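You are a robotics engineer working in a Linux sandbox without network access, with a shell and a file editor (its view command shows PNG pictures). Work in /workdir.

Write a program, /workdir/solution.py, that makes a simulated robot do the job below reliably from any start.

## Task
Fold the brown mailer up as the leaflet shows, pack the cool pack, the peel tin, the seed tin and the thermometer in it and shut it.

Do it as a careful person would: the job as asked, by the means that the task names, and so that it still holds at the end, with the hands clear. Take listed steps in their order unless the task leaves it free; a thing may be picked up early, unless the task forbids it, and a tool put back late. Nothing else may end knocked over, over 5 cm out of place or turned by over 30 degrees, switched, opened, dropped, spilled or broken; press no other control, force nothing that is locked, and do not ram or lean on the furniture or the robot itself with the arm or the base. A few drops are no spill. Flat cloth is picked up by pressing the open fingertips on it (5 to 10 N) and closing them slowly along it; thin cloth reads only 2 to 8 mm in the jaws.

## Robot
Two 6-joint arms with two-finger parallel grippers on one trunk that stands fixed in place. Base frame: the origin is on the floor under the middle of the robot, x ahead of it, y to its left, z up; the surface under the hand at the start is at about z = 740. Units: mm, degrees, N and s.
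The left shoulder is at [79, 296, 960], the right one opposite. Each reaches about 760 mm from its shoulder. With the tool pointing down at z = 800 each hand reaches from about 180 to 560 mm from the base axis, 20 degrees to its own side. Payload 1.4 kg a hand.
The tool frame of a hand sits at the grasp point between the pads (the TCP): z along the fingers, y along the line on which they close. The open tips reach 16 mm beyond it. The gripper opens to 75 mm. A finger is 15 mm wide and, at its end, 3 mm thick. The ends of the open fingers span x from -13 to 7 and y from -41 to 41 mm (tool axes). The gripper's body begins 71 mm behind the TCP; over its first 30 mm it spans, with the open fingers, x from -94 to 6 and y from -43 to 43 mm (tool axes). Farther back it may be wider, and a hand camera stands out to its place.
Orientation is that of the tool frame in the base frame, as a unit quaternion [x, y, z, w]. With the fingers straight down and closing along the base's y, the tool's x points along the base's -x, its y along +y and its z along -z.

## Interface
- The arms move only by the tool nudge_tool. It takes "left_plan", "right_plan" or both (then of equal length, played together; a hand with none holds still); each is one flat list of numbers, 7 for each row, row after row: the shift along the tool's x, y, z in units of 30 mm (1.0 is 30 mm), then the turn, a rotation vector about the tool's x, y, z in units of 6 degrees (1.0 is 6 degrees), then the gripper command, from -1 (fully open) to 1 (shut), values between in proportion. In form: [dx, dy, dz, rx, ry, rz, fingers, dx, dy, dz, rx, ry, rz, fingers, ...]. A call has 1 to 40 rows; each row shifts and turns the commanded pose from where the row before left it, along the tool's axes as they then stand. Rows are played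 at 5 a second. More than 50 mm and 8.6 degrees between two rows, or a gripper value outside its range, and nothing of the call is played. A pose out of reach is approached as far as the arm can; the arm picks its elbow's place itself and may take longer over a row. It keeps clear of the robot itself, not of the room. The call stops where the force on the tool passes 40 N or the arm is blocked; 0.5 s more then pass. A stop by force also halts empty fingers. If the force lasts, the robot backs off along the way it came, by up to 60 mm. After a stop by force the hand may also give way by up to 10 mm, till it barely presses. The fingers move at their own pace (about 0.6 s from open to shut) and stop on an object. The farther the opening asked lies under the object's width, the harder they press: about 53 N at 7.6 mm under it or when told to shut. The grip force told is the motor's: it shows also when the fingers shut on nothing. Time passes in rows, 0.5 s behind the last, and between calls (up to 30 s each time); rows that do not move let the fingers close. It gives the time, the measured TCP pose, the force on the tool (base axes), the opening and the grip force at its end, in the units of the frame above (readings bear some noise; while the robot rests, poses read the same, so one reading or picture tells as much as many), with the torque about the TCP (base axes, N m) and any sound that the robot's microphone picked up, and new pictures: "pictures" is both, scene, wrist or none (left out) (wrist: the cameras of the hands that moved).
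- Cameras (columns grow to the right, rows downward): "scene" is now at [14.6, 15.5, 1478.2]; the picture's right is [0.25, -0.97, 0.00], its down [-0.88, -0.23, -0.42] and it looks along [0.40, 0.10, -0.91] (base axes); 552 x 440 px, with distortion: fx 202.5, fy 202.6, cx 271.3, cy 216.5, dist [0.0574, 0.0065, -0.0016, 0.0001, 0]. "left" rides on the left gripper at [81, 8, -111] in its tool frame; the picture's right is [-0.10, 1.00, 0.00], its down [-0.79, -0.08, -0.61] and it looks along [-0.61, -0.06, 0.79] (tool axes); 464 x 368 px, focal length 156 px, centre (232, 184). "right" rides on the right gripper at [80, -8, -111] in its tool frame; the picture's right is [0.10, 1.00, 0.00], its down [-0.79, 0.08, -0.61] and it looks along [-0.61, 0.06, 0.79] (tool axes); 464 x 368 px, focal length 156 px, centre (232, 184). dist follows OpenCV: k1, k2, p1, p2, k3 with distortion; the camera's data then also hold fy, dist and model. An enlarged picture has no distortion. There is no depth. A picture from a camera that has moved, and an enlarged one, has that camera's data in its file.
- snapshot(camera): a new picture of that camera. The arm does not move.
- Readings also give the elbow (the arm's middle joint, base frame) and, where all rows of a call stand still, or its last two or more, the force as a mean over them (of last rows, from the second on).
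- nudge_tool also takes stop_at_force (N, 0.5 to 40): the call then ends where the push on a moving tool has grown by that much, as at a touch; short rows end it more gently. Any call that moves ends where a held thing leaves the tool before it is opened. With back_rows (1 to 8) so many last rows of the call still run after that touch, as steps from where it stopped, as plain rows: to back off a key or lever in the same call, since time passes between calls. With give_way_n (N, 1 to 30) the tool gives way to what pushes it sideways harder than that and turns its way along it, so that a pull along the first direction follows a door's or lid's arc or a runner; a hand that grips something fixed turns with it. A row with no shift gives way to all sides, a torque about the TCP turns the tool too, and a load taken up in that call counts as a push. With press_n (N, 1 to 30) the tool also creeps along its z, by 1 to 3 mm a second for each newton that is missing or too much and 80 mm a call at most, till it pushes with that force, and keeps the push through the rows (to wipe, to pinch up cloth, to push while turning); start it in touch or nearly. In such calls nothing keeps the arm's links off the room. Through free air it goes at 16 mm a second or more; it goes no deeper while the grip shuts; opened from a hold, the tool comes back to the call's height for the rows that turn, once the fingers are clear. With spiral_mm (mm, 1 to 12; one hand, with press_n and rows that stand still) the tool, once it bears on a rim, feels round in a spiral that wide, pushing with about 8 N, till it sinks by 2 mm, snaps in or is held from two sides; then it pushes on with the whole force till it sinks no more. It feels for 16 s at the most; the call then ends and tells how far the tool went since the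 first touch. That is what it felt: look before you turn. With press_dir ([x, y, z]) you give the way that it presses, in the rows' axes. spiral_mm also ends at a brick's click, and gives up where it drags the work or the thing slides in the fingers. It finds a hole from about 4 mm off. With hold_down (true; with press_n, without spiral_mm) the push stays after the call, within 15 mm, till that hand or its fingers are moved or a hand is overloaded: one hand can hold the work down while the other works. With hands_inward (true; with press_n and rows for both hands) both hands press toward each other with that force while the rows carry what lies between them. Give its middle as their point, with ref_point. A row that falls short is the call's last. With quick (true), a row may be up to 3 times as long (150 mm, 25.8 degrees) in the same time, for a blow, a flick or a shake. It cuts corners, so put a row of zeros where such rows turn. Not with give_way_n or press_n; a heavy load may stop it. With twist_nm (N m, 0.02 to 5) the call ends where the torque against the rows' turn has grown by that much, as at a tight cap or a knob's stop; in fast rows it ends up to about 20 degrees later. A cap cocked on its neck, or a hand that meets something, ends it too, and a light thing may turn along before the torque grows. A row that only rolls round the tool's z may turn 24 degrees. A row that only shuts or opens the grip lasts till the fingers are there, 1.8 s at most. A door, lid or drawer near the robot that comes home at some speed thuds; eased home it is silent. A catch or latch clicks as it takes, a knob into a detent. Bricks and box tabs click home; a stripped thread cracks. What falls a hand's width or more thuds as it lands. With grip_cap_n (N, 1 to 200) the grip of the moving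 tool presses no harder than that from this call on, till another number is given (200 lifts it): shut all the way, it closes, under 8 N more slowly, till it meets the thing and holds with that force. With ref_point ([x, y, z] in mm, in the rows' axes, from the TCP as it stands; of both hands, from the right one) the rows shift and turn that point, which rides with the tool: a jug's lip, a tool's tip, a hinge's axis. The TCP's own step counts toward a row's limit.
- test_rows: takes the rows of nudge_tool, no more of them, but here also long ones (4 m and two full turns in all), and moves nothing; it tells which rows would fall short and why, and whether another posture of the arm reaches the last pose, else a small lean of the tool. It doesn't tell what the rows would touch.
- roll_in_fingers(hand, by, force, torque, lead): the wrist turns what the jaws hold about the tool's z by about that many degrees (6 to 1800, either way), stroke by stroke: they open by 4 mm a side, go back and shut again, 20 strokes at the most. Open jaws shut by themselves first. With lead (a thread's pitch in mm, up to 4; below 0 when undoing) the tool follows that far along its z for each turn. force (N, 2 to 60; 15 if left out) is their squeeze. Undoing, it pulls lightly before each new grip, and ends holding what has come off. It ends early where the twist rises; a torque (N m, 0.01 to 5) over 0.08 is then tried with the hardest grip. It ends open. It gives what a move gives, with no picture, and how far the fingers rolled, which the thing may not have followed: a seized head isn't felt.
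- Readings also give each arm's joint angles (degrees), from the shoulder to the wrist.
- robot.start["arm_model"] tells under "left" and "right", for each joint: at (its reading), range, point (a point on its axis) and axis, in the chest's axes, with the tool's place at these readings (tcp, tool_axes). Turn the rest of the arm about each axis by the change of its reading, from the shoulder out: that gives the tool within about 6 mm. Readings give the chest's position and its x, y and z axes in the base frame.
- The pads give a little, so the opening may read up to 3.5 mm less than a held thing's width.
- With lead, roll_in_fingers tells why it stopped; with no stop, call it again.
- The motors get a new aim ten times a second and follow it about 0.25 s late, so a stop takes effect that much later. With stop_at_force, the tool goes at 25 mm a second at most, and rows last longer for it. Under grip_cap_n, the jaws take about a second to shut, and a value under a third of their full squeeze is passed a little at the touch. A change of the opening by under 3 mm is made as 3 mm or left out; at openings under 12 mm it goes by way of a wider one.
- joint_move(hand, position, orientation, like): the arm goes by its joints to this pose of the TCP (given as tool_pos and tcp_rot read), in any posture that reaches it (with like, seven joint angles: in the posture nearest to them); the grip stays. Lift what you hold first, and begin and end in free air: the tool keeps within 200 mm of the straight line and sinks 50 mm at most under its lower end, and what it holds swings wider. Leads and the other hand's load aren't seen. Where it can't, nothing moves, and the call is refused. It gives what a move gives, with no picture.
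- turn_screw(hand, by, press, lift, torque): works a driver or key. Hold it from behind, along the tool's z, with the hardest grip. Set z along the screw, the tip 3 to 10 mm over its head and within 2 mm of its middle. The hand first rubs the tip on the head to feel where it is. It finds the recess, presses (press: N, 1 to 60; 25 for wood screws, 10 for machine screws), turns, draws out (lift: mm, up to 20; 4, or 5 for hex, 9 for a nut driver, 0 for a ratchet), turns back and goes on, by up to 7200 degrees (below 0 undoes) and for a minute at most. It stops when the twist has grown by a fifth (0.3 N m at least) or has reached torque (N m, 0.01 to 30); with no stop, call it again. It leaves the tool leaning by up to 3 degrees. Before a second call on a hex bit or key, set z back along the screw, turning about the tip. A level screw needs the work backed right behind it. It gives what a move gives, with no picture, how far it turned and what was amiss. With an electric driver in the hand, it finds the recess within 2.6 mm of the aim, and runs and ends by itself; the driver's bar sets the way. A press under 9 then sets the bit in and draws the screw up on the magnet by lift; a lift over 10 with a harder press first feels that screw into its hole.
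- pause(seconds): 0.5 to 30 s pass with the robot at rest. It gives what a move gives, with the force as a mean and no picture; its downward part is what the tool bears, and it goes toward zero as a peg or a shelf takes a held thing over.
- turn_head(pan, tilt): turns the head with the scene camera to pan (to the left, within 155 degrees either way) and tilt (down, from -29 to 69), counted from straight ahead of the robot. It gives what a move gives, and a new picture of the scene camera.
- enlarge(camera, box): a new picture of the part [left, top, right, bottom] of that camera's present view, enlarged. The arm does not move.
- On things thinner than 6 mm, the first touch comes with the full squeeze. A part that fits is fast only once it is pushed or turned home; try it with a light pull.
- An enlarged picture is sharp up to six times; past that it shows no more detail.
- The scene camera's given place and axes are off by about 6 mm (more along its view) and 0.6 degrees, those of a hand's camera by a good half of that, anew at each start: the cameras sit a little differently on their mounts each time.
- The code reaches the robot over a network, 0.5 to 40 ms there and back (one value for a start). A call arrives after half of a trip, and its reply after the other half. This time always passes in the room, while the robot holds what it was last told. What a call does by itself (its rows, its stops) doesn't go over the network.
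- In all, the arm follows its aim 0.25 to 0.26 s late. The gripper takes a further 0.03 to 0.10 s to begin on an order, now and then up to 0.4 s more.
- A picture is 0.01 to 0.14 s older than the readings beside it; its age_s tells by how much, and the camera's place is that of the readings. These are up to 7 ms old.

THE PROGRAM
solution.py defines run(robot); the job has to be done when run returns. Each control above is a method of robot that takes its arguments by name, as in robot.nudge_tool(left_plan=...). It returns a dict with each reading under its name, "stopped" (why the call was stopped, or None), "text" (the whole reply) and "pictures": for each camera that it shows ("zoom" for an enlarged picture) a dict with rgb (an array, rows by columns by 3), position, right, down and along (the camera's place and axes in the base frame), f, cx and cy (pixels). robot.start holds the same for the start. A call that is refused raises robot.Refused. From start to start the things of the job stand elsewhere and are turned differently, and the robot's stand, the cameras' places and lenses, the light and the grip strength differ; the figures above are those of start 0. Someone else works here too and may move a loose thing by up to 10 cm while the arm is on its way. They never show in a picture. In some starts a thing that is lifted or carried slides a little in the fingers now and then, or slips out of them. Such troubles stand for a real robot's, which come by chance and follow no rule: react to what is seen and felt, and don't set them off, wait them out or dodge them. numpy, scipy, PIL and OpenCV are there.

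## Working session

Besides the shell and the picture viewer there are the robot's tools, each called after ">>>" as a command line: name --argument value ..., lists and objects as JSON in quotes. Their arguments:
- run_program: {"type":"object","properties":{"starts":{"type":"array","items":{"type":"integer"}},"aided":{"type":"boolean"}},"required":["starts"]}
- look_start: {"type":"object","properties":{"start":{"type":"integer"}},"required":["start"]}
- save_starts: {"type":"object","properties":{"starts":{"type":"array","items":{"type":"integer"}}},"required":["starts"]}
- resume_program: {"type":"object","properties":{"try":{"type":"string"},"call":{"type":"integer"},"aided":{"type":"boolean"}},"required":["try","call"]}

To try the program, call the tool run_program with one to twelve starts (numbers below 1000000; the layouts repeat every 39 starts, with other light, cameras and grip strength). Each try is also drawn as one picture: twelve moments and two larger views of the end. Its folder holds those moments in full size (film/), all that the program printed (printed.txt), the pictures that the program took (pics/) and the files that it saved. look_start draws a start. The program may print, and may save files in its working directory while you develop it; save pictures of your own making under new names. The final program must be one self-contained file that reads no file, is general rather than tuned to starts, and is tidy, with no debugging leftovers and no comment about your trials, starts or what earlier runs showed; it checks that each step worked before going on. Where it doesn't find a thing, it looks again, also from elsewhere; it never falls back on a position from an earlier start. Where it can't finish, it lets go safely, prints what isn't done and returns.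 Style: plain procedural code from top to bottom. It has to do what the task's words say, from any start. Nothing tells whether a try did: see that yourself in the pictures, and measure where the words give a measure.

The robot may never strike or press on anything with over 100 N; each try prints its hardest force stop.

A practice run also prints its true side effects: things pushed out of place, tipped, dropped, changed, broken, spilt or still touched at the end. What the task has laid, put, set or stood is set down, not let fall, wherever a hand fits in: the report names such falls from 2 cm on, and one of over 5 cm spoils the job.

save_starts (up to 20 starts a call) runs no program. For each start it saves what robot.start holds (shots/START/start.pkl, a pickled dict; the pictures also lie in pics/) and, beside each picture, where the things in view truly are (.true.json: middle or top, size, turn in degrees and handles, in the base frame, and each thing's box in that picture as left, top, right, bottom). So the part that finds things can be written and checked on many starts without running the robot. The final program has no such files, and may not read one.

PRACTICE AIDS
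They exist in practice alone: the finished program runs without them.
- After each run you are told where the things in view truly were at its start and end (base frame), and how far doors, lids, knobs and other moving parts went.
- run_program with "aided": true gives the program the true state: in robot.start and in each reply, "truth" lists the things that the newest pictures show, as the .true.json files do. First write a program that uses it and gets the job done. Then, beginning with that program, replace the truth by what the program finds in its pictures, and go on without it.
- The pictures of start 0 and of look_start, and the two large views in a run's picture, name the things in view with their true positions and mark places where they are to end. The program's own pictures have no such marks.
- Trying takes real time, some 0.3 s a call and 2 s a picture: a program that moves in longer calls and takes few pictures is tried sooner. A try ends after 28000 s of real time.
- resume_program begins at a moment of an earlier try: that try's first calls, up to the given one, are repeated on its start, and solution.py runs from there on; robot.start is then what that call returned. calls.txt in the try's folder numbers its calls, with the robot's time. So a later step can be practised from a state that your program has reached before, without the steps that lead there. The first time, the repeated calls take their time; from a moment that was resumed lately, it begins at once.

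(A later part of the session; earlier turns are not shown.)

>>> run_program --starts '[246,250,255,257,258,259,260,261,262,263,264,265]' --aided false

```text
start 246: the program ran to its end; ended at 1025 s after 572 calls; force stops 0; side effects: none; picture: runs/133_start246/film.png
truly, at the start (base frame, mm): brown mailer middle [412.0, 41.0, 741.0], turned -83.0 degrees; cool pack middle [376.0, 436.0, 749.0], turned 27.0 degrees; brown mailer inside top [416.0, 41.0, 743.0], turned -83.0 degrees; peel tin middle [421.0, 339.0, 749.0], turned -118.0 degrees; seed tin middle [645.0, -131.0, 749.0], turned -57.0 degrees; thermometer middle [468.0, -254.0, 748.0], turned 27.0 degrees; brown mailer left inner wall middle [388.0, 226.0, 741.0], turned to 0.0 degrees (shut 90.0, open 0.0); brown mailer left wall top middle [392.0, 195.0, 741.0], turned to 0.0 degrees (shut 90.0, open 0.0); brown mailer left outer wall middle [396.0, 162.0, 741.0], turned to -0.0 degrees (shut 90.0, open 0.0); brown mailer left front ear middle [314.0, 144.0, 741.0], turned to -0.0 degrees (shut 90.0, open 0.0); brown mailer left back ear middle [481.0, 166.0, 741.0], turned to 0.0 degrees (shut 90.0, open 0.0); brown mailer left lid wing middle [568.0, 165.0, 741.0], turned to 0.0 degrees (shut 90.0, open 0.0); brown mailer front wall middle [328.0, 30.0, 741.0], turned to 0.0 degrees (shut 90.0, open 0.0); brown mailer back wall middle [497.0, 52.0, 741.0], turned to -0.0 degrees (shut 90.0, open 0.0); brown mailer lid middle [580.0, 63.0, 741.0], turned to -0.0 degrees (shut 90.0, open 0.0); brown mailer right inner wall middle [436.0, -144.0, 741.0], turned to 0.0 degrees (shut 90.0, open 0.0)
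truly, at the end (base frame, mm): brown mailer middle [406.0, 4.0, 741.0], turned -90.0 degrees; brown mailer left wall top middle [407.0, 94.0, 799.0], turned to 92.8 degrees (shut 90.0, open 0.0); brown mailer left front ear middle [375.0, 94.0, 770.0], turned to 89.5 degrees (shut 90.0, open 0.0); brown mailer right wall top middle [405.0, -86.0, 800.0], turned to 87.2 degrees (shut 90.0, open 0.0); brown mailer right front ear middle [373.0, -86.0, 770.0], turned to 89.5 degrees (shut 90.0, open 0.0); brown mailer left outer wall middle [407.0, 98.0, 771.0], turned to 89.5 degrees (shut 90.0, open 0.0); brown mailer left inner wall middle [407.0, 90.0, 771.0], turned to 86.5 degrees (shut 90.0, open 0.0); brown mailer left lid wing middle [407.0, 85.0, 776.0], turned to 93.7 degrees (shut 90.0, open 0.0); brown mailer right outer wall middle [405.0, -89.0, 771.0], turned to 89.5 degrees (shut 90.0, open 0.0); brown mailer right inner wall middle [405.0, -82.0, 771.0], turned to 92.1 degrees (shut 90.0, open 0.0); brown mailer right lid wing middle [406.0, -76.0, 776.0], turned to 95.3 degrees (shut 90.0, open 0.0); brown mailer front wall middle [349.0, 5.0, 770.0], turned to 89.1 degrees (shut 90.0, open 0.0); brown mailer tuck flap middle [352.0, 5.0, 769.0], turned to 88.5 degrees (shut 90.0, open 0.0); brown mailer lid middle [406.0, 4.0, 797.0], turned to 91.1 degrees (shut 90.0, open 0.0); brown mailer back wall middle [462.0, 4.0, 771.0], turned to 91.3 degrees (shut 90.0, open 0.0)
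truly, parts that move: brown mailer left inner wall turns from 90 (shut) to 0 (open) degrees: 0 at the start, 0 to 108.4 on the way, 86.5 at the end; brown mailer left wall top turns from 90 (shut) to 0 (open) degrees: 0 at the start, -0.5 to 99.4 on the way, 92.8 at the end; brown mailer left outer wall turns from 90 (shut) to 0 (open) degrees: -0 at the start, -0.3 to 90.5 on the way, 89.5 at the end; brown mailer left front ear turns from 90 (shut) to 0 (open) degrees: -0 at the start, -56.3 to 144.5 on the way, 89.5 at the end; brown mailer left back ear turns from 90 (shut) to 0 (open) degrees: 0 at the start, -64 to 145.6 on the way, 89.5 at the end; brown mailer left lid wing turns from 90 (shut) to 0 (open) degrees: 0 at the start, -0.1 to 158.3 on the way, 93.7 at the end; brown mailer front wall turns from 90 (shut) to 0 (open) degrees: 0 at the start, 0 to 154.2 on the way, 89.1 at the end; brown mailer back wall turns from 90 (shut) to 0 (open) degrees: -0 at the start, -0.2 to 158.2 on the way, 91.3 at the end
The mailer is folded, packed and shut.

start 250: the program ran to its end; ended at 1020 s after 553 calls; force stops 0; side effects: none; picture: runs/133_start250/film.png
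truly, at the start (base frame, mm): brown mailer middle [311.0, 61.0, 741.0], turned -8.0 degrees; cool pack middle [257.0, 406.0, 749.0], turned 79.0 degrees; brown mailer inside top [312.0, 65.0, 743.0], turned -8.0 degrees; peel tin middle [391.0, 410.0, 749.0], turned 61.0 degrees; seed tin middle [265.0, -301.0, 749.0], turned -75.0 degrees; thermometer middle [327.0, -138.0, 748.0], turned -161.0 degrees; brown mailer front wall middle [299.0, -23.0, 741.0], turned to 0.0 degrees (shut 90.0, open 0.0); brown mailer left front ear middle [185.0, -6.0, 741.0], turned to -0.0 degrees (shut 90.0, open 0.0); brown mailer back wall middle [324.0, 146.0, 741.0], turned to -0.0 degrees (shut 90.0, open 0.0); brown mailer lid middle [336.0, 228.0, 741.0], turned to -0.0 degrees (shut 90.0, open 0.0); brown mailer left back ear middle [210.0, 161.0, 741.0], turned to 0.0 degrees (shut 90.0, open 0.0); brown mailer left lid wing middle [234.0, 245.0, 741.0], turned to 0.0 degrees (shut 90.0, open 0.0); brown mailer right front ear middle [412.0, -39.0, 741.0], turned to -0.0 degrees (shut 90.0, open 0.0); brown mailer left outer wall middle [190.0, 79.0, 741.0], turned to -0.0 degrees (shut 90.0, open 0.0); brown mailer tuck flap middle [348.0, 308.0, 741.0], turned to -0.0 degrees (shut 90.0, open 0.0); brown mailer left wall top middle [158.0, 84.0, 741.0], turned to -0.0 degrees (shut 90.0, open 0.0)
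truly, at the end (base frame, mm): brown mailer middle [405.0, 7.0, 741.0], turned -90.0 degrees; brown mailer left wall top middle [405.0, 97.0, 799.0], turned to 92.8 degrees (shut 90.0, open 0.0); brown mailer left front ear middle [373.0, 97.0, 770.0], turned to 89.5 degrees (shut 90.0, open 0.0); brown mailer right wall top middle [405.0, -84.0, 800.0], turned to 89.9 degrees (shut 90.0, open 0.0); brown mailer left outer wall middle [405.0, 100.0, 771.0], turned to 89.5 degrees (shut 90.0, open 0.0); brown mailer right front ear middle [373.0, -83.0, 770.0], turned to 89.5 degrees (shut 90.0, open 0.0); brown mailer left inner wall middle [405.0, 93.0, 771.0], turned to 86.5 degrees (shut 90.0, open 0.0); brown mailer right outer wall middle [405.0, -87.0, 771.0], turned to 89.5 degrees (shut 90.0, open 0.0); brown mailer left lid wing middle [405.0, 87.0, 776.0], turned to 94.3 degrees (shut 90.0, open 0.0); brown mailer right inner wall middle [405.0, -80.0, 771.0], turned to 89.3 degrees (shut 90.0, open 0.0); brown mailer right lid wing middle [405.0, -73.0, 776.0], turned to 96.5 degrees (shut 90.0, open 0.0); brown mailer front wall middle [348.0, 7.0, 770.0], turned to 89.1 degrees (shut 90.0, open 0.0); brown mailer tuck flap middle [351.0, 7.0, 769.0], turned to 88.5 degrees (shut 90.0, open 0.0); brown mailer lid middle [405.0, 7.0, 797.0], turned to 91.1 degrees (shut 90.0, open 0.0); brown mailer back wall middle [461.0, 7.0, 771.0], turned to 91.3 degrees (shut 90.0, open 0.0); leaflet middle [694.0, 106.0, 873.0], turned -81.0 degrees
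truly, parts that move: brown mailer front wall turns from 90 (shut) to 0 (open) degrees: 0 at the start, -0.1 to 152 on the way, 89.1 at the end; brown mailer left front ear turns from 90 (shut) to 0 (open) degrees: -0 at the start, -48.6 to 149.7 on the way, 89.5 at the end; brown mailer back wall turns from 90 (shut) to 0 (open) degrees: -0 at the start, -0.1 to 153.9 on the way, 91.3 at the end; brown mailer lid turns from 90 (shut) to 0 (open) degrees: -0 at the start, -55.1 to 91.1 on the way, 91.1 at the end; brown mailer left back ear turns from 90 (shut) to 0 (open) degrees: 0 at the start, -49.6 to 144.5 on the way, 89.5 at the end; brown mailer left lid wing turns from 90 (shut) to 0 (open) degrees: 0 at the start, 0 to 159.3 on the way, 94.3 at the end; brown mailer right front ear turns from 90 (shut) to 0 (open) degrees: -0 at the start, -48.6 to 144.3 on the way, 89.5 at the end; brown mailer left outer wall turns from 90 (shut) to 0 (open) degrees: -0 at the start, -0.2 to 90.4 on the way, 89.5 at the end
The mailer is folded, packed and shut.

start 255: the program ran to its end; ended at 1017 s after 568 calls; force stops 1, the hardest at 40 N; side effects: none; picture: runs/133_start255/film.png
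truly, at the start (base frame, mm): brown mailer middle [389.0, -7.0, 741.0], turned 41.0 degrees; cool pack middle [386.0, 360.0, 749.0], turned -120.0 degrees; brown mailer inside top [387.0, -4.0, 743.0], turned 41.0 degrees; peel tin middle [610.0, 251.0, 749.0], turned 120.0 degrees; seed tin middle [529.0, -241.0, 749.0], turned 27.0 degrees; thermometer middle [424.0, -229.0, 748.0], turned -109.0 degrees; brown mailer right lid wing middle [356.0, 190.0, 741.0], turned to 0.0 degrees (shut 90.0, open 0.0); brown mailer left wall top middle [272.0, -108.0, 741.0], turned to 0.0 degrees (shut 90.0, open 0.0); brown mailer left outer wall middle [297.0, -87.0, 741.0], turned to -0.0 degrees (shut 90.0, open 0.0); brown mailer left front ear middle [358.0, -145.0, 741.0], turned to -0.0 degrees (shut 90.0, open 0.0); brown mailer left inner wall middle [248.0, -129.0, 741.0], turned to 0.0 degrees (shut 90.0, open 0.0); brown mailer lid middle [278.0, 121.0, 741.0], turned to -0.0 degrees (shut 90.0, open 0.0); brown mailer right back ear middle [421.0, 132.0, 741.0], turned to 0.0 degrees (shut 90.0, open 0.0); brown mailer tuck flap middle [226.0, 182.0, 741.0], turned to -0.0 degrees (shut 90.0, open 0.0); brown mailer left back ear middle [247.0, -18.0, 741.0], turned to 0.0 degrees (shut 90.0, open 0.0); brown mailer back wall middle [333.0, 58.0, 741.0], turned to -0.0 degrees (shut 90.0, open 0.0)
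truly, at the end (base frame, mm): brown mailer middle [417.0, 10.0, 741.0], turned -90.0 degrees; brown mailer left wall top middle [416.0, 100.0, 799.0], turned to 92.8 degrees (shut 90.0, open 0.0); brown mailer left front ear middle [384.0, 100.0, 770.0], turned to 89.5 degrees (shut 90.0, open 0.0); brown mailer left outer wall middle [416.0, 103.0, 771.0], turned to 89.5 degrees (shut 90.0, open 0.0); brown mailer left inner wall middle [417.0, 96.0, 771.0], turned to 86.4 degrees (shut 90.0, open 0.0); brown mailer left lid wing middle [417.0, 90.0, 776.0], turned to 94.9 degrees (shut 90.0, open 0.0); brown mailer right wall top middle [418.0, -80.0, 799.0], turned to 91.7 degrees (shut 90.0, open 0.0); brown mailer right front ear middle [386.0, -81.0, 770.0], turned to 89.5 degrees (shut 90.0, open 0.0); brown mailer right outer wall middle [418.0, -84.0, 771.0], turned to 89.5 degrees (shut 90.0, open 0.0); brown mailer right inner wall middle [418.0, -77.0, 771.0], turned to 87.5 degrees (shut 90.0, open 0.0); brown mailer right lid wing middle [418.0, -70.0, 776.0], turned to 94.8 degrees (shut 90.0, open 0.0); brown mailer front wall middle [360.0, 9.0, 770.0], turned to 89.1 degrees (shut 90.0, open 0.0); brown mailer tuck flap middle [363.0, 9.0, 769.0], turned to 88.5 degrees (shut 90.0, open 0.0); brown mailer lid middle [417.0, 10.0, 797.0], turned to 91.1 degrees (shut 90.0, open 0.0); brown mailer back wall middle [473.0, 10.0, 771.0], turned to 91.3 degrees (shut 90.0, open 0.0)
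truly, parts that move: brown mailer right lid wing turns from 90 (shut) to 0 (open) degrees: 0 at the start, -6.2 to 160.6 on the way, 94.8 at the end; brown mailer left wall top turns from 90 (shut) to 0 (open) degrees: 0 at the start, -0.2 to 99 on the way, 92.8 at the end; brown mailer left outer wall turns from 90 (shut) to 0 (open) degrees: -0 at the start, -0.2 to 90.5 on the way, 89.5 at the end; brown mailer left front ear turns from 90 (shut) to 0 (open) degrees: -0 at the start, -30.4 to 148.3 on the way, 89.5 at the end; brown mailer left inner wall turns from 90 (shut) to 0 (open) degrees: 0 at the start, -0.1 to 108.8 on the way, 86.4 at the end; brown mailer lid turns from 90 (shut) to 0 (open) degrees: -0 at the start, -51.3 to 91.1 on the way, 91.1 at the end; brown mailer right back ear turns from 90 (shut) to 0 (open) degrees: 0 at the start, -38.9 to 142.8 on the way, 89.5 at the end; brown mailer tuck flap turns from 90 (shut) to 0 (open) degrees: -0 at the start, -0 to 131.9 on the way, 88.5 at the end
The mailer is folded, packed and shut.

start 257: the program ran to its end; ended at 1131 s after 631 calls; force stops 0; side effects: none; picture: runs/133_start257/film.png
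truly, at the start (base frame, mm): brown mailer middle [303.0, -31.0, 741.0], turned -142.0 degrees; cool pack middle [293.0, 180.0, 749.0], turned -122.0 degrees; brown mailer inside top [306.0, -34.0, 743.0], turned -142.0 degrees; peel tin middle [359.0, 291.0, 749.0], turned 53.0 degrees; seed tin middle [426.0, -335.0, 749.0], turned -100.0 degrees; thermometer middle [231.0, -273.0, 748.0], turned 95.0 degrees; brown mailer left front ear middle [341.0, 106.0, 741.0], turned to -0.0 degrees (shut 90.0, open 0.0); brown mailer right lid wing middle [328.0, -229.0, 741.0], turned to 0.0 degrees (shut 90.0, open 0.0); brown mailer tuck flap middle [458.0, -227.0, 741.0], turned to -0.0 degrees (shut 90.0, open 0.0); brown mailer left outer wall middle [399.0, 45.0, 741.0], turned to -0.0 degrees (shut 90.0, open 0.0); brown mailer lid middle [408.0, -164.0, 741.0], turned to -0.0 degrees (shut 90.0, open 0.0); brown mailer front wall middle [250.0, 36.0, 741.0], turned to 0.0 degrees (shut 90.0, open 0.0); brown mailer left wall top middle [425.0, 65.0, 741.0], turned to 0.0 degrees (shut 90.0, open 0.0); brown mailer left inner wall middle [450.0, 85.0, 741.0], turned to 0.0 degrees (shut 90.0, open 0.0); brown mailer right back ear middle [265.0, -168.0, 741.0], turned to 0.0 degrees (shut 90.0, open 0.0); brown mailer back wall middle [356.0, -98.0, 741.0], turned to -0.0 degrees (shut 90.0, open 0.0)
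truly, at the end (base frame, mm): brown mailer middle [395.0, 2.0, 741.0], turned -87.0 degrees; brown mailer left wall top middle [391.0, 92.0, 799.0], turned to 92.7 degrees (shut 90.0, open 0.0); brown mailer right wall top middle [399.0, -88.0, 800.0], turned to 81.2 degrees (shut 90.0, open 0.0); brown mailer left front ear middle [359.0, 91.0, 770.0], turned to 89.5 degrees (shut 90.0, open 0.0); brown mailer right front ear middle [367.0, -89.0, 770.0], turned to 89.5 degrees (shut 90.0, open 0.0); brown mailer left outer wall middle [391.0, 96.0, 771.0], turned to 89.5 degrees (shut 90.0, open 0.0); brown mailer right outer wall middle [399.0, -91.0, 771.0], turned to 89.6 degrees (shut 90.0, open 0.0); brown mailer left inner wall middle [392.0, 88.0, 771.0], turned to 86.6 degrees (shut 90.0, open 0.0); brown mailer left lid wing middle [392.0, 83.0, 776.0], turned to 93.0 degrees (shut 90.0, open 0.0); brown mailer right inner wall middle [399.0, -84.0, 772.0], turned to 98.0 degrees (shut 90.0, open 0.0); brown mailer right lid wing middle [399.0, -79.0, 776.0], turned to 91.8 degrees (shut 90.0, open 0.0); brown mailer front wall middle [339.0, 0.0, 770.0], turned to 89.1 degrees (shut 90.0, open 0.0); brown mailer tuck flap middle [342.0, 0.0, 769.0], turned to 88.5 degrees (shut 90.0, open 0.0); brown mailer lid middle [396.0, 2.0, 797.0], turned to 91.1 degrees (shut 90.0, open 0.0); brown mailer back wall middle [451.0, 5.0, 771.0], turned to 91.3 degrees (shut 90.0, open 0.0)
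truly, parts that move: brown mailer left front ear turns from 90 (shut) to 0 (open) degrees: -0 at the start, -28.6 to 154 on the way, 89.5 at the end; brown mailer right lid wing turns from 90 (shut) to 0 (open) degrees: 0 at the start, -0.3 to 156.7 on the way, 91.8 at the end; brown mailer tuck flap turns from 90 (shut) to 0 (open) degrees: -0 at the start, -0 to 123.6 on the way, 88.5 at the end; brown mailer left outer wall turns from 90 (shut) to 0 (open) degrees: -0 at the start, -0.2 to 90.4 on the way, 89.5 at the end; brown mailer lid turns from 90 (shut) to 0 (open) degrees: -0 at the start, -54.6 to 91.1 on the way, 91.1 at the end; brown mailer front wall turns from 90 (shut) to 0 (open) degrees: 0 at the start, 0 to 147.1 on the way, 89.1 at the end; brown mailer left wall top turns from 90 (shut) to 0 (open) degrees: 0 at the start, -1.4 to 99.5 on the way, 92.7 at the end; brown mailer left inner wall turns from 90 (shut) to 0 (open) degrees: 0 at the start, 0 to 111.5 on the way, 86.6 at the end
The mailer is folded, packed and shut.

start 258: the program ran to its end; ended at 1001 s after 556 calls; force stops 0; side effects: none; picture: runs/133_start258/film.png
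truly, at the start (base frame, mm): brown mailer middle [415.0, -8.0, 741.0], turned -72.0 degrees; cool pack middle [483.0, 480.0, 749.0], turned -146.0 degrees; brown mailer inside top [419.0, -6.0, 743.0], turned -72.0 degrees; peel tin middle [507.0, 230.0, 749.0], turned -20.0 degrees; seed tin middle [605.0, -152.0, 749.0], turned -138.0 degrees; thermometer middle [508.0, -347.0, 748.0], turned -20.0 degrees; brown mailer left inner wall middle [357.0, 169.0, 741.0], turned to 0.0 degrees (shut 90.0, open 0.0); brown mailer left wall top middle [367.0, 139.0, 741.0], turned to 0.0 degrees (shut 90.0, open 0.0); brown mailer left front ear middle [299.0, 75.0, 741.0], turned to -0.0 degrees (shut 90.0, open 0.0); brown mailer left outer wall middle [377.0, 109.0, 741.0], turned to -0.0 degrees (shut 90.0, open 0.0); brown mailer left back ear middle [459.0, 128.0, 741.0], turned to 0.0 degrees (shut 90.0, open 0.0); brown mailer front wall middle [335.0, -35.0, 741.0], turned to 0.0 degrees (shut 90.0, open 0.0); brown mailer left lid wing middle [545.0, 144.0, 741.0], turned to 0.0 degrees (shut 90.0, open 0.0); brown mailer back wall middle [497.0, 19.0, 741.0], turned to -0.0 degrees (shut 90.0, open 0.0); brown mailer right inner wall middle [474.0, -185.0, 741.0], turned to 0.0 degrees (shut 90.0, open 0.0); brown mailer right front ear middle [372.0, -143.0, 741.0], turned to -0.0 degrees (shut 90.0, open 0.0)
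truly, at the end (base frame, mm): brown mailer middle [392.0, 13.0, 741.0], turned -88.0 degrees; brown mailer left wall top middle [389.0, 103.0, 799.0], turned to 92.8 degrees (shut 90.0, open 0.0); brown mailer left front ear middle [357.0, 102.0, 770.0], turned to 89.5 degrees (shut 90.0, open 0.0); brown mailer left outer wall middle [389.0, 107.0, 771.0], turned to 89.5 degrees (shut 90.0, open 0.0); brown mailer left inner wall middle [389.0, 100.0, 771.0], turned to 86.5 degrees (shut 90.0, open 0.0); brown mailer right wall top middle [395.0, -77.0, 799.0], turned to 91.7 degrees (shut 90.0, open 0.0); brown mailer left lid wing middle [389.0, 93.0, 776.0], turned to 95.1 degrees (shut 90.0, open 0.0); brown mailer right front ear middle [363.0, -78.0, 770.0], turned to 89.5 degrees (shut 90.0, open 0.0); brown mailer right outer wall middle [395.0, -80.0, 771.0], turned to 89.5 degrees (shut 90.0, open 0.0); brown mailer right inner wall middle [395.0, -73.0, 771.0], turned to 87.6 degrees (shut 90.0, open 0.0); brown mailer right lid wing middle [395.0, -66.0, 776.0], turned to 96.7 degrees (shut 90.0, open 0.0); brown mailer front wall middle [335.0, 11.0, 770.0], turned to 89.1 degrees (shut 90.0, open 0.0); brown mailer lid middle [392.0, 13.0, 797.0], turned to 91.1 degrees (shut 90.0, open 0.0); brown mailer tuck flap middle [338.0, 11.0, 769.0], turned to 88.5 degrees (shut 90.0, open 0.0); brown mailer back wall middle [448.0, 15.0, 771.0], turned to 91.3 degrees (shut 90.0, open 0.0)
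truly, parts that move: brown mailer left inner wall turns from 90 (shut) to 0 (open) degrees: 0 at the start, -0.1 to 107.4 on the way, 86.5 at the end; brown mailer left wall top turns from 90 (shut) to 0 (open) degrees: 0 at the start, -0.3 to 99.3 on the way, 92.8 at the end; brown mailer left front ear turns from 90 (shut) to 0 (open) degrees: -0 at the start, -33.5 to 145.6 on the way, 89.5 at the end; brown mailer left outer wall turns from 90 (shut) to 0 (open) degrees: -0 at the start, -0.4 to 90.5 on the way, 89.5 at the end; brown mailer left back ear turns from 90 (shut) to 0 (open) degrees: 0 at the start, -57.1 to 145.3 on the way, 89.5 at the end; brown mailer front wall turns from 90 (shut) to 0 (open) degrees: 0 at the start, 0 to 148.2 on the way, 89.1 at the end; brown mailer left lid wing turns from 90 (shut) to 0 (open) degrees: 0 at the start, -0.1 to 160.7 on the way, 95.1 at the end; brown mailer back wall turns from 90 (shut) to 0 (open) degrees: -0 at the start, -0.2 to 156 on the way, 91.3 at the end
The mailer is folded, packed and shut.

start 259: the program ran to its end; ended at 1017 s after 556 calls; force stops 1, the hardest at 40 N; side effects: none; picture: runs/133_start259/film.png
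truly, at the start (base frame, mm): brown mailer middle [487.0, 157.0, 741.0], turned -152.0 degrees; cool pack middle [490.0, 368.0, 749.0], turned -148.0 degrees; brown mailer inside top [489.0, 154.0, 743.0], turned -152.0 degrees; peel tin middle [598.0, 354.0, 749.0], turned -67.0 degrees; seed tin middle [360.0, -350.0, 749.0], turned -57.0 degrees; thermometer middle [488.0, -176.0, 748.0], turned -2.0 degrees; brown mailer front wall middle [447.0, 232.0, 741.0], turned to 0.0 degrees (shut 90.0, open 0.0); brown mailer left front ear middle [549.0, 285.0, 741.0], turned to -0.0 degrees (shut 90.0, open 0.0)
truly, at the end (base frame, mm): brown mailer middle [398.0, 12.0, 741.0], turned -88.0 degrees; brown mailer left wall top middle [394.0, 102.0, 799.0], turned to 93.0 degrees (shut 90.0, open 0.0); brown mailer left front ear middle [362.0, 101.0, 770.0], turned to 89.5 degrees (shut 90.0, open 0.0); brown mailer left outer wall middle [394.0, 106.0, 771.0], turned to 89.5 degrees (shut 90.0, open 0.0); brown mailer left inner wall middle [394.0, 98.0, 771.0], turned to 86.3 degrees (shut 90.0, open 0.0); brown mailer left lid wing middle [395.0, 93.0, 776.0], turned to 93.8 degrees (shut 90.0, open 0.0); brown mailer right wall top middle [401.0, -78.0, 799.0], turned to 91.8 degrees (shut 90.0, open 0.0); brown mailer right front ear middle [369.0, -79.0, 770.0], turned to 89.5 degrees (shut 90.0, open 0.0); brown mailer right outer wall middle [401.0, -81.0, 771.0], turned to 89.5 degrees (shut 90.0, open 0.0); brown mailer right inner wall middle [401.0, -74.0, 771.0], turned to 87.5 degrees (shut 90.0, open 0.0); brown mailer right lid wing middle [401.0, -67.0, 776.0], turned to 96.5 degrees (shut 90.0, open 0.0); brown mailer front wall middle [341.0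, 10.0, 770.0], turned to 89.1 degrees (shut 90.0, open 0.0); brown mailer tuck flap middle [344.0, 10.0, 769.0], turned to 88.5 degrees (shut 90.0, open 0.0); brown mailer lid middle [398.0, 12.0, 797.0], turned to 91.1 degrees (shut 90.0, open 0.0); brown mailer back wall middle [454.0, 14.0, 771.0], turned to 91.3 degrees (shut 90.0, open 0.0)
truly, parts that move: brown mailer front wall turns from 90 (shut) to 0 (open) degrees: 0 at the start, 0 to 147 on the way, 89.1 at the end; brown mailer left front ear turns from 90 (shut) to 0 (open) degrees: -0 at the start, -28.3 to 148.3 on the way, 89.5 at the end; brown mailer right front ear turns from 90 (shut) to 0 (open) degrees: -0 at the start, -28.3 to 146.3 on the way, 89.5 at the end; brown mailer right outer wall turns from 90 (shut) to 0 (open) degrees: -0 at the start, -0.5 to 90.4 on the way, 89.5 at the end; brown mailer right wall top turns from 90 (shut) to 0 (open) degrees: 0 at the start, -1.3 to 97.7 on the way, 91.8 at the end; brown mailer left outer wall turns from 90 (shut) to 0 (open) degrees: -0 at the start, -0.2 to 90.5 on the way, 89.5 at the end; brown mailer right inner wall turns from 90 (shut) to 0 (open) degrees: 0 at the start, 0 to 111 on the way, 87.5 at the end; brown mailer left wall top turns from 90 (shut) to 0 (open) degrees: 0 at the start, -1.4 to 99.3 on the way, 93 at the end
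The mailer is folded, packed and shut.

start 260: the program ran to its end; ended at 986 s after 547 calls; force stops 0; side effects: none; picture: runs/133_start260/film.png
truly, at the start (base frame, mm): brown mailer middle [354.0, -91.0, 741.0], turned -46.0 degrees; cool pack middle [291.0, 179.0, 749.0], turned 57.0 degrees; brown mailer inside top [357.0, -88.0, 743.0], turned -46.0 degrees; peel tin middle [429.0, 261.0, 749.0], turned 60.0 degrees; seed tin middle [343.0, -442.0, 749.0], turned 144.0 degrees; thermometer middle [440.0, -349.0, 748.0], turned -170.0 degrees; brown mailer left outer wall middle [268.0, -4.0, 741.0], turned to -0.0 degrees (shut 90.0, open 0.0); brown mailer left wall top middle [246.0, 19.0, 741.0], turned to 0.0 degrees (shut 90.0, open 0.0); brown mailer right front ear middle [374.0, -232.0, 741.0], turned to -0.0 degrees (shut 90.0, open 0.0); brown mailer left inner wall middle [223.0, 42.0, 741.0], turned to 0.0 degrees (shut 90.0, open 0.0); brown mailer left back ear middle [334.0, 50.0, 741.0], turned to 0.0 degrees (shut 90.0, open 0.0); brown mailer front wall middle [293.0, -151.0, 741.0], turned to 0.0 degrees (shut 90.0, open 0.0); brown mailer left front ear middle [214.0, -68.0, 741.0], turned to -0.0 degrees (shut 90.0, open 0.0); brown mailer right outer wall middle [440.0, -179.0, 741.0], turned to -0.0 degrees (shut 90.0, open 0.0); brown mailer right wall top middle [463.0, -202.0, 741.0], turned to 0.0 degrees (shut 90.0, open 0.0); brown mailer back wall middle [415.0, -31.0, 741.0], turned to -0.0 degrees (shut 90.0, open 0.0)
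truly, at the end (base frame, mm): brown mailer middle [400.0, 8.0, 741.0], turned -91.0 degrees; brown mailer left wall top middle [402.0, 98.0, 799.0], turned to 92.7 degrees (shut 90.0, open 0.0); brown mailer left front ear middle [370.0, 99.0, 770.0], turned to 89.5 degrees (shut 90.0, open 0.0); brown mailer right wall top middle [398.0, -82.0, 799.0], turned to 91.7 degrees (shut 90.0, open 0.0); brown mailer right front ear middle [366.0, -81.0, 770.0], turned to 89.5 degrees (shut 90.0, open 0.0); brown mailer left outer wall middle [402.0, 101.0, 771.0], turned to 89.5 degrees (shut 90.0, open 0.0); brown mailer left inner wall middle [402.0, 94.0, 771.0], turned to 86.6 degrees (shut 90.0, open 0.0); brown mailer right outer wall middle [398.0, -86.0, 771.0], turned to 89.5 degrees (shut 90.0, open 0.0); brown mailer left lid wing middle [402.0, 88.0, 776.0], turned to 94.7 degrees (shut 90.0, open 0.0); brown mailer right inner wall middle [398.0, -79.0, 771.0], turned to 87.6 degrees (shut 90.0, open 0.0); brown mailer right lid wing middle [399.0, -72.0, 776.0], turned to 95.8 degrees (shut 90.0, open 0.0); brown mailer front wall middle [343.0, 9.0, 770.0], turned to 89.1 degrees (shut 90.0, open 0.0); brown mailer tuck flap middle [346.0, 9.0, 769.0], turned to 88.4 degrees (shut 90.0, open 0.0); brown mailer lid middle [400.0, 8.0, 797.0], turned to 91.1 degrees (shut 90.0, open 0.0); brown mailer back wall middle [456.0, 7.0, 771.0], turned to 91.3 degrees (shut 90.0, open 0.0)
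truly, parts that move: brown mailer left outer wall turns from 90 (shut) to 0 (open) degrees: -0 at the start, -0.2 to 90.4 on the way, 89.5 at the end; brown mailer left wall top turns from 90 (shut) to 0 (open) degrees: 0 at the start, -0.6 to 98.8 on the way, 92.7 at the end; brown mailer right front ear turns from 90 (shut) to 0 (open) degrees: -0 at the start, -54.7 to 144.5 on the way, 89.5 at the end; brown mailer left inner wall turns from 90 (shut) to 0 (open) degrees: 0 at the start, -0.1 to 111.2 on the way, 86.6 at the end; brown mailer left back ear turns from 90 (shut) to 0 (open) degrees: 0 at the start, -59.6 to 144.2 on the way, 89.5 at the end; brown mailer front wall turns from 90 (shut) to 0 (open) degrees: 0 at the start, 0 to 153.7 on the way, 89.1 at the end; brown mailer left front ear turns from 90 (shut) to 0 (open) degrees: -0 at the start, -54.7 to 148 on the way, 89.5 at the end; brown mailer right outer wall turns from 90 (shut) to 0 (open) degrees: -0 at the start, -0.2 to 90.5 on the way, 89.5 at the end
The mailer is folded, packed and shut.

start 261: the program ran to its end; ended at 1044 s after 588 calls; force stops 1, the hardest at 40 N; side effects: none; picture: runs/133_start261/film.png
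truly, at the start (base frame, mm): brown mailer middle [307.0, -89.0, 741.0], turned -35.0 degrees; cool pack middle [240.0, 256.0, 749.0], turned -97.0 degrees; brown mailer inside top [310.0, -86.0, 743.0], turned -35.0 degrees; peel tin middle [356.0, 267.0, 749.0], turned -145.0 degrees; seed tin middle [256.0, -311.0, 749.0], turned 71.0 degrees; thermometer middle [210.0, -443.0, 748.0], turned -19.0 degrees; brown mailer left back ear middle [262.0, 46.0, 741.0], turned to 0.0 degrees (shut 90.0, open 0.0); brown mailer left lid wing middle [321.0, 110.0, 741.0], turned to 0.0 degrees (shut 90.0, open 0.0); brown mailer left outer wall middle [207.0, -18.0, 741.0], turned to -0.0 degrees (shut 90.0, open 0.0); brown mailer right front ear middle [352.0, -224.0, 741.0], turned to -0.0 degrees (shut 90.0, open 0.0); brown mailer left wall top middle [181.0, 0.0, 741.0], turned to -0.0 degrees (shut 90.0, open 0.0); brown mailer left inner wall middle [155.0, 19.0, 741.0], turned to 0.0 degrees (shut 90.0, open 0.0); brown mailer back wall middle [357.0, -19.0, 741.0], turned to -0.0 degrees (shut 90.0, open 0.0); brown mailer front wall middle [258.0, -159.0, 741.0], turned to 0.0 degrees (shut 90.0, open 0.0); brown mailer lid middle [405.0, 49.0, 741.0], turned to -0.0 degrees (shut 90.0, open 0.0); brown mailer right outer wall middle [407.0, -160.0, 741.0], turned to -0.0 degrees (shut 90.0, open 0.0)
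truly, at the end (base frame, mm): brown mailer middle [394.0, 6.0, 741.0], turned -89.0 degrees; brown mailer left wall top middle [392.0, 96.0, 799.0], turned to 93.1 degrees (shut 90.0, open 0.0); brown mailer left front ear middle [360.0, 95.0, 770.0], turned to 89.5 degrees (shut 90.0, open 0.0); brown mailer left outer wall middle [392.0, 99.0, 771.0], turned to 89.5 degrees (shut 90.0, open 0.0); brown mailer left inner wall middle [392.0, 92.0, 771.0], turned to 86.2 degrees (shut 90.0, open 0.0); brown mailer right wall top middle [395.0, -84.0, 800.0], turned to 90.1 degrees (shut 90.0, open 0.0); brown mailer right front ear middle [363.0, -85.0, 770.0], turned to 89.5 degrees (shut 90.0, open 0.0); brown mailer left lid wing middle [393.0, 86.0, 776.0], turned to 96.0 degrees (shut 90.0, open 0.0); brown mailer right outer wall middle [395.0, -88.0, 771.0], turned to 89.5 degrees (shut 90.0, open 0.0); brown mailer right inner wall middle [395.0, -81.0, 771.0], turned to 89.2 degrees (shut 90.0, open 0.0); brown mailer right lid wing middle [395.0, -74.0, 776.0], turned to 95.7 degrees (shut 90.0, open 0.0); brown mailer front wall middle [337.0, 5.0, 770.0], turned to 89.1 degrees (shut 90.0, open 0.0); brown mailer tuck flap middle [340.0, 5.0, 769.0], turned to 88.5 degrees (shut 90.0, open 0.0); brown mailer lid middle [394.0, 6.0, 797.0], turned to 91.1 degrees (shut 90.0, open 0.0); brown mailer back wall middle [450.0, 7.0, 771.0], turned to 91.3 degrees (shut 90.0, open 0.0)
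truly, parts that move: brown mailer left back ear turns from 90 (shut) to 0 (open) degrees: 0 at the start, -40.9 to 144 on the way, 89.5 at the end; brown mailer left lid wing turns from 90 (shut) to 0 (open) degrees: 0 at the start, 0 to 161.8 on the way, 96 at the end; brown mailer left outer wall turns from 90 (shut) to 0 (open) degrees: -0 at the start, -0.2 to 90.4 on the way, 89.5 at the end; brown mailer right front ear turns from 90 (shut) to 0 (open) degrees: -0 at the start, -29.5 to 145.6 on the way, 89.5 at the end; brown mailer left wall top turns from 90 (shut) to 0 (open) degrees: -0 at the start, -1.2 to 99.3 on the way, 93.1 at the end; brown mailer left inner wall turns from 90 (shut) to 0 (open) degrees: 0 at the start, -0.1 to 105.8 on the way, 86.2 at the end; brown mailer back wall turns from 90 (shut) to 0 (open) degrees: -0 at the start, -0.1 to 151.4 on the way, 91.3 at the end; brown mailer front wall turns from 90 (shut) to 0 (open) degrees: 0 at the start, 0 to 147.3 on the way, 89.1 at the end
The mailer is folded, packed and shut.

start 262: the program ran to its end; ended at 1083 s after 598 calls; force stops 1, the hardest at 40 N; side effects: none; picture: runs/133_start262/film.png
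truly, at the start (base frame, mm): brown mailer middle [455.0, 211.0, 741.0], turned -134.0 degrees; cool pack middle [378.0, 405.0, 749.0], turned -114.0 degrees; brown mailer inside top [457.0, 208.0, 743.0], turned -134.0 degrees; peel tin middle [513.0, 496.0, 749.0], turned -71.0 degrees; seed tin middle [366.0, -46.0, 749.0], turned -147.0 degrees; thermometer middle [474.0, -64.0, 748.0], turned -52.0 degrees; brown mailer right inner wall middle [325.0, 77.0, 741.0], turned to 0.0 degrees (shut 90.0, open 0.0); brown mailer right wall top middle [347.0, 100.0, 741.0], turned to 0.0 degrees (shut 90.0, open 0.0); brown mailer front wall middle [393.0, 270.0, 741.0], turned to 0.0 degrees (shut 90.0, open 0.0); brown mailer right outer wall middle [369.0, 123.0, 741.0], turned to -0.0 degrees (shut 90.0, open 0.0); brown mailer right front ear middle [314.0, 187.0, 741.0], turned to -0.0 degrees (shut 90.0, open 0.0); brown mailer left front ear middle [474.0, 352.0, 741.0], turned to -0.0 degrees (shut 90.0, open 0.0); brown mailer right back ear middle [435.0, 70.0, 741.0], turned to 0.0 degrees (shut 90.0, open 0.0); brown mailer right lid wing middle [505.0, 18.0, 741.0], turned to 0.0 degrees (shut 90.0, open 0.0); brown mailer left outer wall middle [540.0, 299.0, 741.0], turned to -0.0 degrees (shut 90.0, open 0.0); brown mailer left wall top middle [562.0, 322.0, 741.0], turned to 0.0 degrees (shut 90.0, open 0.0)
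truly, at the end (base frame, mm): brown mailer middle [407.0, 3.0, 741.0], turned -88.0 degrees; brown mailer left wall top middle [404.0, 93.0, 799.0], turned to 93.2 degrees (shut 90.0, open 0.0); brown mailer left front ear middle [372.0, 92.0, 770.0], turned to 89.5 degrees (shut 90.0, open 0.0); brown mailer right wall top middle [410.0, -87.0, 799.0], turned to 91.7 degrees (shut 90.0, open 0.0); brown mailer right front ear middle [378.0, -88.0, 770.0], turned to 89.5 degrees (shut 90.0, open 0.0); brown mailer left outer wall middle [404.0, 97.0, 771.0], turned to 89.5 degrees (shut 90.0, open 0.0); brown mailer left inner wall middle [405.0, 89.0, 771.0], turned to 86.1 degrees (shut 90.0, open 0.0); brown mailer right outer wall middle [410.0, -90.0, 771.0], turned to 89.5 degrees (shut 90.0, open 0.0); brown mailer left lid wing middle [405.0, 84.0, 776.0], turned to 93.5 degrees (shut 90.0, open 0.0); brown mailer right inner wall middle [410.0, -83.0, 771.0], turned to 87.6 degrees (shut 90.0, open 0.0); brown mailer right lid wing middle [410.0, -77.0, 776.0], turned to 94.8 degrees (shut 90.0, open 0.0); brown mailer front wall middle [351.0, 1.0, 770.0], turned to 89.1 degrees (shut 90.0, open 0.0); brown mailer tuck flap middle [354.0, 1.0, 769.0], turned to 88.5 degrees (shut 90.0, open 0.0); brown mailer lid middle [408.0, 3.0, 797.0], turned to 91.1 degrees (shut 90.0, open 0.0); brown mailer back wall middle [463.0, 5.0, 771.0], turned to 91.3 degrees (shut 90.0, open 0.0)
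truly, parts that move: brown mailer right inner wall turns from 90 (shut) to 0 (open) degrees: 0 at the start, -0.1 to 110.3 on the way, 87.6 at the end; brown mailer right wall top turns from 90 (shut) to 0 (open) degrees: 0 at the start, -0.3 to 96.6 on the way, 91.7 at the end; brown mailer front wall turns from 90 (shut) to 0 (open) degrees: 0 at the start, 0 to 147.6 on the way, 89.1 at the end; brown mailer right outer wall turns from 90 (shut) to 0 (open) degrees: -0 at the start, -0.2 to 90.5 on the way, 89.5 at the end; brown mailer right front ear turns from 90 (shut) to 0 (open) degrees: -0 at the start, -30.9 to 144.4 on the way, 89.5 at the end; brown mailer left front ear turns from 90 (shut) to 0 (open) degrees: -0 at the start, -30.9 to 148.4 on the way, 89.5 at the end; brown mailer right back ear turns from 90 (shut) to 0 (open) degrees: 0 at the start, -55.3 to 143.7 on the way, 89.5 at the end; brown mailer right lid wing turns from 90 (shut) to 0 (open) degrees: 0 at the start, -0.2 to 165.1 on the way, 94.8 at the end
The mailer is folded, packed and shut.

start 263: the program ran to its end; ended at 429 s after 344 calls; force stops 1, the hardest at 40 N; side effects: none; picture: runs/133_start263/film.png
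truly, at the start (base frame, mm): brown mailer middle [418.0, -80.0, 741.0], turned 139.0 degrees; cool pack middle [527.0, 220.0, 749.0], turned 33.0 degrees; brown mailer inside top [416.0, -83.0, 743.0], turned 139.0 degrees; peel tin middle [355.0, 240.0, 749.0], turned -21.0 degrees; seed tin middle [326.0, -395.0, 749.0], turned 30.0 degrees; thermometer middle [524.0, -315.0, 748.0], turned -76.0 degrees; brown mailer right inner wall middle [277.0, 42.0, 741.0], turned to 0.0 degrees (shut 90.0, open 0.0); brown mailer right wall top middle [301.0, 21.0, 741.0], turned to 0.0 degrees (shut 90.0, open 0.0); brown mailer right outer wall middle [325.0, 0.0, 741.0], turned to -0.0 degrees (shut 90.0, open 0.0); brown mailer right front ear middle [386.0, 59.0, 741.0], turned to -0.0 degrees (shut 90.0, open 0.0); brown mailer right back ear middle [276.0, -69.0, 741.0], turned to 0.0 degrees (shut 90.0, open 0.0); brown mailer lid middle [308.0, -208.0, 741.0], turned to -0.0 degrees (shut 90.0, open 0.0); brown mailer right lid wing middle [229.0, -142.0, 741.0], turned to 0.0 degrees (shut 90.0, open 0.0); brown mailer back wall middle [362.0, -145.0, 741.0], turned to -0.0 degrees (shut 90.0, open 0.0); brown mailer tuck flap middle [256.0, -269.0, 741.0], turned to -0.0 degrees (shut 90.0, open 0.0); brown mailer left lid wing middle [386.0, -276.0, 741.0], turned to 0.0 degrees (shut 90.0, open 0.0)
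truly, at the end (base frame, mm): brown mailer middle [314.0, -12.0, 742.0], turned -64.0 degrees; cool pack middle [561.0, 403.0, 749.0], turned 0.0 degrees; brown mailer inside top [318.0, -11.0, 743.0], turned -64.0 degrees; peel tin middle [429.0, 401.0, 749.0], turned -21.0 degrees; seed tin middle [326.0, -395.0, 749.0], turned 30.0 degrees; thermometer middle [458.0, -397.0, 748.0], turned 1.0 degrees; brown mailer right front ear middle [289.0, -152.0, 742.0], turned to 0.6 degrees (shut 90.0, open 0.0); brown mailer right inner wall middle [396.0, -180.0, 742.0], turned to 0.1 degrees (shut 90.0, open 0.0); brown mailer left inner wall middle [233.0, 155.0, 742.0], turned to 0.1 degrees (shut 90.0, open 0.0); brown mailer right wall top middle [382.0, -152.0, 742.0], turned to -0.2 degrees (shut 90.0, open 0.0); brown mailer left back ear middle [340.0, 128.0, 742.0], turned to 0.0 degrees (shut 90.0, open 0.0); brown mailer left wall top middle [247.0, 127.0, 742.0], turned to 0.4 degrees (shut 90.0, open 0.0); brown mailer right outer wall middle [368.0, -123.0, 742.0], turned to 0.1 degrees (shut 90.0, open 0.0); brown mailer left lid wing middle [422.0, 155.0, 742.0], turned to 0.2 degrees (shut 90.0, open 0.0); brown mailer left outer wall middle [261.0, 98.0, 742.0], turned to -0.0 degrees (shut 90.0, open 0.0); brown mailer front wall middle [238.0, -50.0, 742.0], turned to 0.1 degrees (shut 90.0, open 0.0)
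truly, parts that move: brown mailer right inner wall turns from 90 (shut) to 0 (open) degrees: 0 at the start, 0 to 0.2 on the way, 0.1 at the end; brown mailer right wall top turns from 90 (shut) to 0 (open) degrees: 0 at the start, -0.2 to 0 on the way, -0.2 at the end; brown mailer right outer wall turns from 90 (shut) to 0 (open) degrees: -0 at the start, -0 to 0.1 on the way, 0.1 at the end; brown mailer right front ear turns from 90 (shut) to 0 (open) degrees: -0 at the start, -0 to 0.6 on the way, 0.6 at the end; brown mailer right back ear turns from 90 (shut) to 0 (open) degrees: 0 at the start, 0 to 0.2 on the way, 0.2 at the end; brown mailer lid turns from 90 (shut) to 0 (open) degrees: -0 at the start, -0.1 to 0.1 on the way, 0 at the end; brown mailer right lid wing turns from 90 (shut) to 0 (open) degrees: 0 at the start, 0 to 0.2 on the way, 0.2 at the end; brown mailer back wall turns from 90 (shut) to 0 (open) degrees: -0 at the start, -0.1 to 0.1 on the way, -0 at the end
Gave up at finding out where the hands are. Not done: laying it out, the front and back walls, the right ears, the left ears, the right side wall, the left side wall, packing, shutting the mailer

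start 264: the program ran to its end; ended at 1032 s after 574 calls; force stops 0; side effects: none; picture: runs/133_start264/film.png
truly, at the start (base frame, mm): brown mailer middle [423.0, -20.0, 741.0], turned -35.0 degrees; cool pack middle [512.0, 323.0, 749.0], turned 55.0 degrees; brown mailer inside top [425.0, -17.0, 743.0], turned -35.0 degrees; peel tin middle [358.0, 248.0, 749.0], turned -5.0 degrees; seed tin middle [307.0, -290.0, 749.0], turned -142.0 degrees; thermometer middle [388.0, -308.0, 748.0], turned -6.0 degrees; brown mailer left wall top middle [297.0, 70.0, 741.0], turned to 0.0 degrees (shut 90.0, open 0.0); brown mailer left inner wall middle [271.0, 88.0, 741.0], turned to 0.0 degrees (shut 90.0, open 0.0); brown mailer left back ear middle [378.0, 115.0, 741.0], turned to 0.0 degrees (shut 90.0, open 0.0); brown mailer front wall middle [373.0, -89.0, 741.0], turned to 0.0 degrees (shut 90.0, open 0.0); brown mailer left outer wall middle [323.0, 51.0, 741.0], turned to -0.0 degrees (shut 90.0, open 0.0); brown mailer left front ear middle [280.0, -22.0, 741.0], turned to -0.0 degrees (shut 90.0, open 0.0); brown mailer left lid wing middle [437.0, 179.0, 741.0], turned to 0.0 degrees (shut 90.0, open 0.0); brown mailer right front ear middle [468.0, -155.0, 741.0], turned to -0.0 degrees (shut 90.0, open 0.0); brown mailer back wall middle [472.0, 50.0, 741.0], turned to -0.0 degrees (shut 90.0, open 0.0); brown mailer lid middle [521.0, 118.0, 741.0], turned to -0.0 degrees (shut 90.0, open 0.0)
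truly, at the end (base frame, mm): brown mailer middle [411.0, 15.0, 741.0], turned -89.0 degrees; brown mailer left wall top middle [410.0, 105.0, 799.0], turned to 92.9 degrees (shut 90.0, open 0.0); brown mailer left front ear middle [378.0, 105.0, 770.0], turned to 89.5 degrees (shut 90.0, open 0.0); brown mailer left outer wall middle [410.0, 109.0, 771.0], turned to 89.5 degrees (shut 90.0, open 0.0); brown mailer left inner wall middle [410.0, 101.0, 771.0], turned to 86.4 degrees (shut 90.0, open 0.0); brown mailer left lid wing middle [410.0, 95.0, 776.0], turned to 96.7 degrees (shut 90.0, open 0.0); brown mailer right wall top middle [412.0, -75.0, 800.0], turned to 84.2 degrees (shut 90.0, open 0.0); brown mailer right front ear middle [380.0, -75.0, 770.0], turned to 89.5 degrees (shut 90.0, open 0.0); brown mailer right outer wall middle [412.0, -78.0, 771.0], turned to 89.5 degrees (shut 90.0, open 0.0); brown mailer right inner wall middle [412.0, -71.0, 772.0], turned to 95.0 degrees (shut 90.0, open 0.0); brown mailer right lid wing middle [412.0, -65.0, 776.0], turned to 96.0 degrees (shut 90.0, open 0.0); brown mailer front wall middle [354.0, 14.0, 770.0], turned to 89.1 degrees (shut 90.0, open 0.0); brown mailer tuck flap middle [357.0, 14.0, 769.0], turned to 88.5 degrees (shut 90.0, open 0.0); brown mailer lid middle [411.0, 15.0, 797.0], turned to 91.1 degrees (shut 90.0, open 0.0); brown mailer back wall middle [466.0, 16.0, 771.0], turned to 91.3 degrees (shut 90.0, open 0.0)
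truly, parts that move: brown mailer left wall top turns from 90 (shut) to 0 (open) degrees: 0 at the start, -0.6 to 99.4 on the way, 92.9 at the end; brown mailer left inner wall turns from 90 (shut) to 0 (open) degrees: 0 at the start, -0.1 to 110.4 on the way, 86.4 at the end; brown mailer left back ear turns from 90 (shut) to 0 (open) degrees: 0 at the start, -52.8 to 142.5 on the way, 89.5 at the end; brown mailer front wall turns from 90 (shut) to 0 (open) degrees: 0 at the start, 0 to 148.5 on the way, 89.1 at the end; brown mailer left outer wall turns from 90 (shut) to 0 (open) degrees: -0 at the start, -0.2 to 90.5 on the way, 89.5 at the end; brown mailer left front ear turns from 90 (shut) to 0 (open) degrees: -0 at the start, -34.7 to 147.4 on the way, 89.5 at the end; brown mailer left lid wing turns from 90 (shut) to 0 (open) degrees: 0 at the start, -0.1 to 163.1 on the way, 96.7 at the end; brown mailer right front ear turns from 90 (shut) to 0 (open) degrees: -0 at the start, -34.7 to 147.6 on the way, 89.5 at the end
The mailer is folded, packed and shut.

start 265: the program ran to its end; ended at 1062 s after 595 calls; force stops 0; side effects: none; picture: runs/133_start265/film.png
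truly, at the start (base frame, mm): brown mailer middle [426.0, -22.0, 741.0], turned -2.0 degrees; cool pack middle [598.0, 411.0, 749.0], turned 89.0 degrees; brown mailer inside top [426.0, -18.0, 743.0], turned -2.0 degrees; peel tin middle [435.0, 367.0, 749.0], turned 122.0 degrees; seed tin middle [339.0, -241.0, 749.0], turned -48.0 degrees; thermometer middle [527.0, -224.0, 748.0], turned 45.0 degrees; brown mailer tuck flap middle [434.0, 228.0, 741.0], turned to -0.0 degrees (shut 90.0, open 0.0); brown mailer left front ear middle [309.0, -102.0, 741.0], turned to -0.0 degrees (shut 90.0, open 0.0); brown mailer left lid wing middle [328.0, 152.0, 741.0], turned to 0.0 degrees (shut 90.0, open 0.0); brown mailer front wall middle [424.0, -107.0, 741.0], turned to 0.0 degrees (shut 90.0, open 0.0); brown mailer lid middle [431.0, 148.0, 741.0], turned to -0.0 degrees (shut 90.0, open 0.0)
truly, at the end (base frame, mm): brown mailer middle [402.0, 21.0, 741.0], turned -88.0 degrees; brown mailer left wall top middle [399.0, 111.0, 799.0], turned to 92.7 degrees (shut 90.0, open 0.0); brown mailer left front ear middle [367.0, 110.0, 770.0], turned to 89.5 degrees (shut 90.0, open 0.0); brown mailer left outer wall middle [399.0, 114.0, 771.0], turned to 89.5 degrees (shut 90.0, open 0.0); brown mailer left inner wall middle [399.0, 107.0, 771.0], turned to 86.6 degrees (shut 90.0, open 0.0); brown mailer left lid wing middle [400.0, 101.0, 776.0], turned to 95.6 degrees (shut 90.0, open 0.0); brown mailer right wall top middle [404.0, -69.0, 799.0], turned to 91.9 degrees (shut 90.0, open 0.0); brown mailer right front ear middle [372.0, -70.0, 770.0], turned to 89.5 degrees (shut 90.0, open 0.0); brown mailer right outer wall middle [405.0, -73.0, 771.0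], turned to 89.5 degrees (shut 90.0, open 0.0); brown mailer right inner wall middle [404.0, -65.0, 771.0], turned to 87.4 degrees (shut 90.0, open 0.0); brown mailer right lid wing middle [404.0, -59.0, 776.0], turned to 95.2 degrees (shut 90.0, open 0.0); brown mailer front wall middle [345.0, 19.0, 770.0], turned to 89.1 degrees (shut 90.0, open 0.0); brown mailer tuck flap middle [348.0, 19.0, 769.0], turned to 88.4 degrees (shut 90.0, open 0.0); brown mailer lid middle [402.0, 21.0, 797.0], turned to 91.1 degrees (shut 90.0, open 0.0); brown mailer back wall middle [458.0, 23.0, 771.0], turned to 91.3 degrees (shut 90.0, open 0.0)
truly, parts that move: brown mailer tuck flap turns from 90 (shut) to 0 (open) degrees: -0 at the start, -0 to 129.1 on the way, 88.4 at the end; brown mailer left front ear turns from 90 (shut) to 0 (open) degrees: -0 at the start, -55.9 to 147.4 on the way, 89.5 at the end; brown mailer left lid wing turns from 90 (shut) to 0 (open) degrees: 0 at the start, 0 to 161.3 on the way, 95.6 at the end; brown mailer front wall turns from 90 (shut) to 0 (open) degrees: 0 at the start, 0 to 154.1 on the way, 89.1 at the end; brown mailer lid turns from 90 (shut) to 0 (open) degrees: -0 at the start, -58.6 to 91.1 on the way, 91.1 at the end; brown mailer left back ear turns from 90 (shut) to 0 (open) degrees: 0 at the start, -56.8 to 145.3 on the way, 89.5 at the end; brown mailer right lid wing turns from 90 (shut) to 0 (open) degrees: 0 at the start, -7.2 to 164.2 on the way, 95.2 at the end; brown mailer back wall turns from 90 (shut) to 0 (open) degrees: -0 at the start, -0.1 to 156.1 on the way, 91.3 at the end
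The mailer is folded, packed and shut.
```

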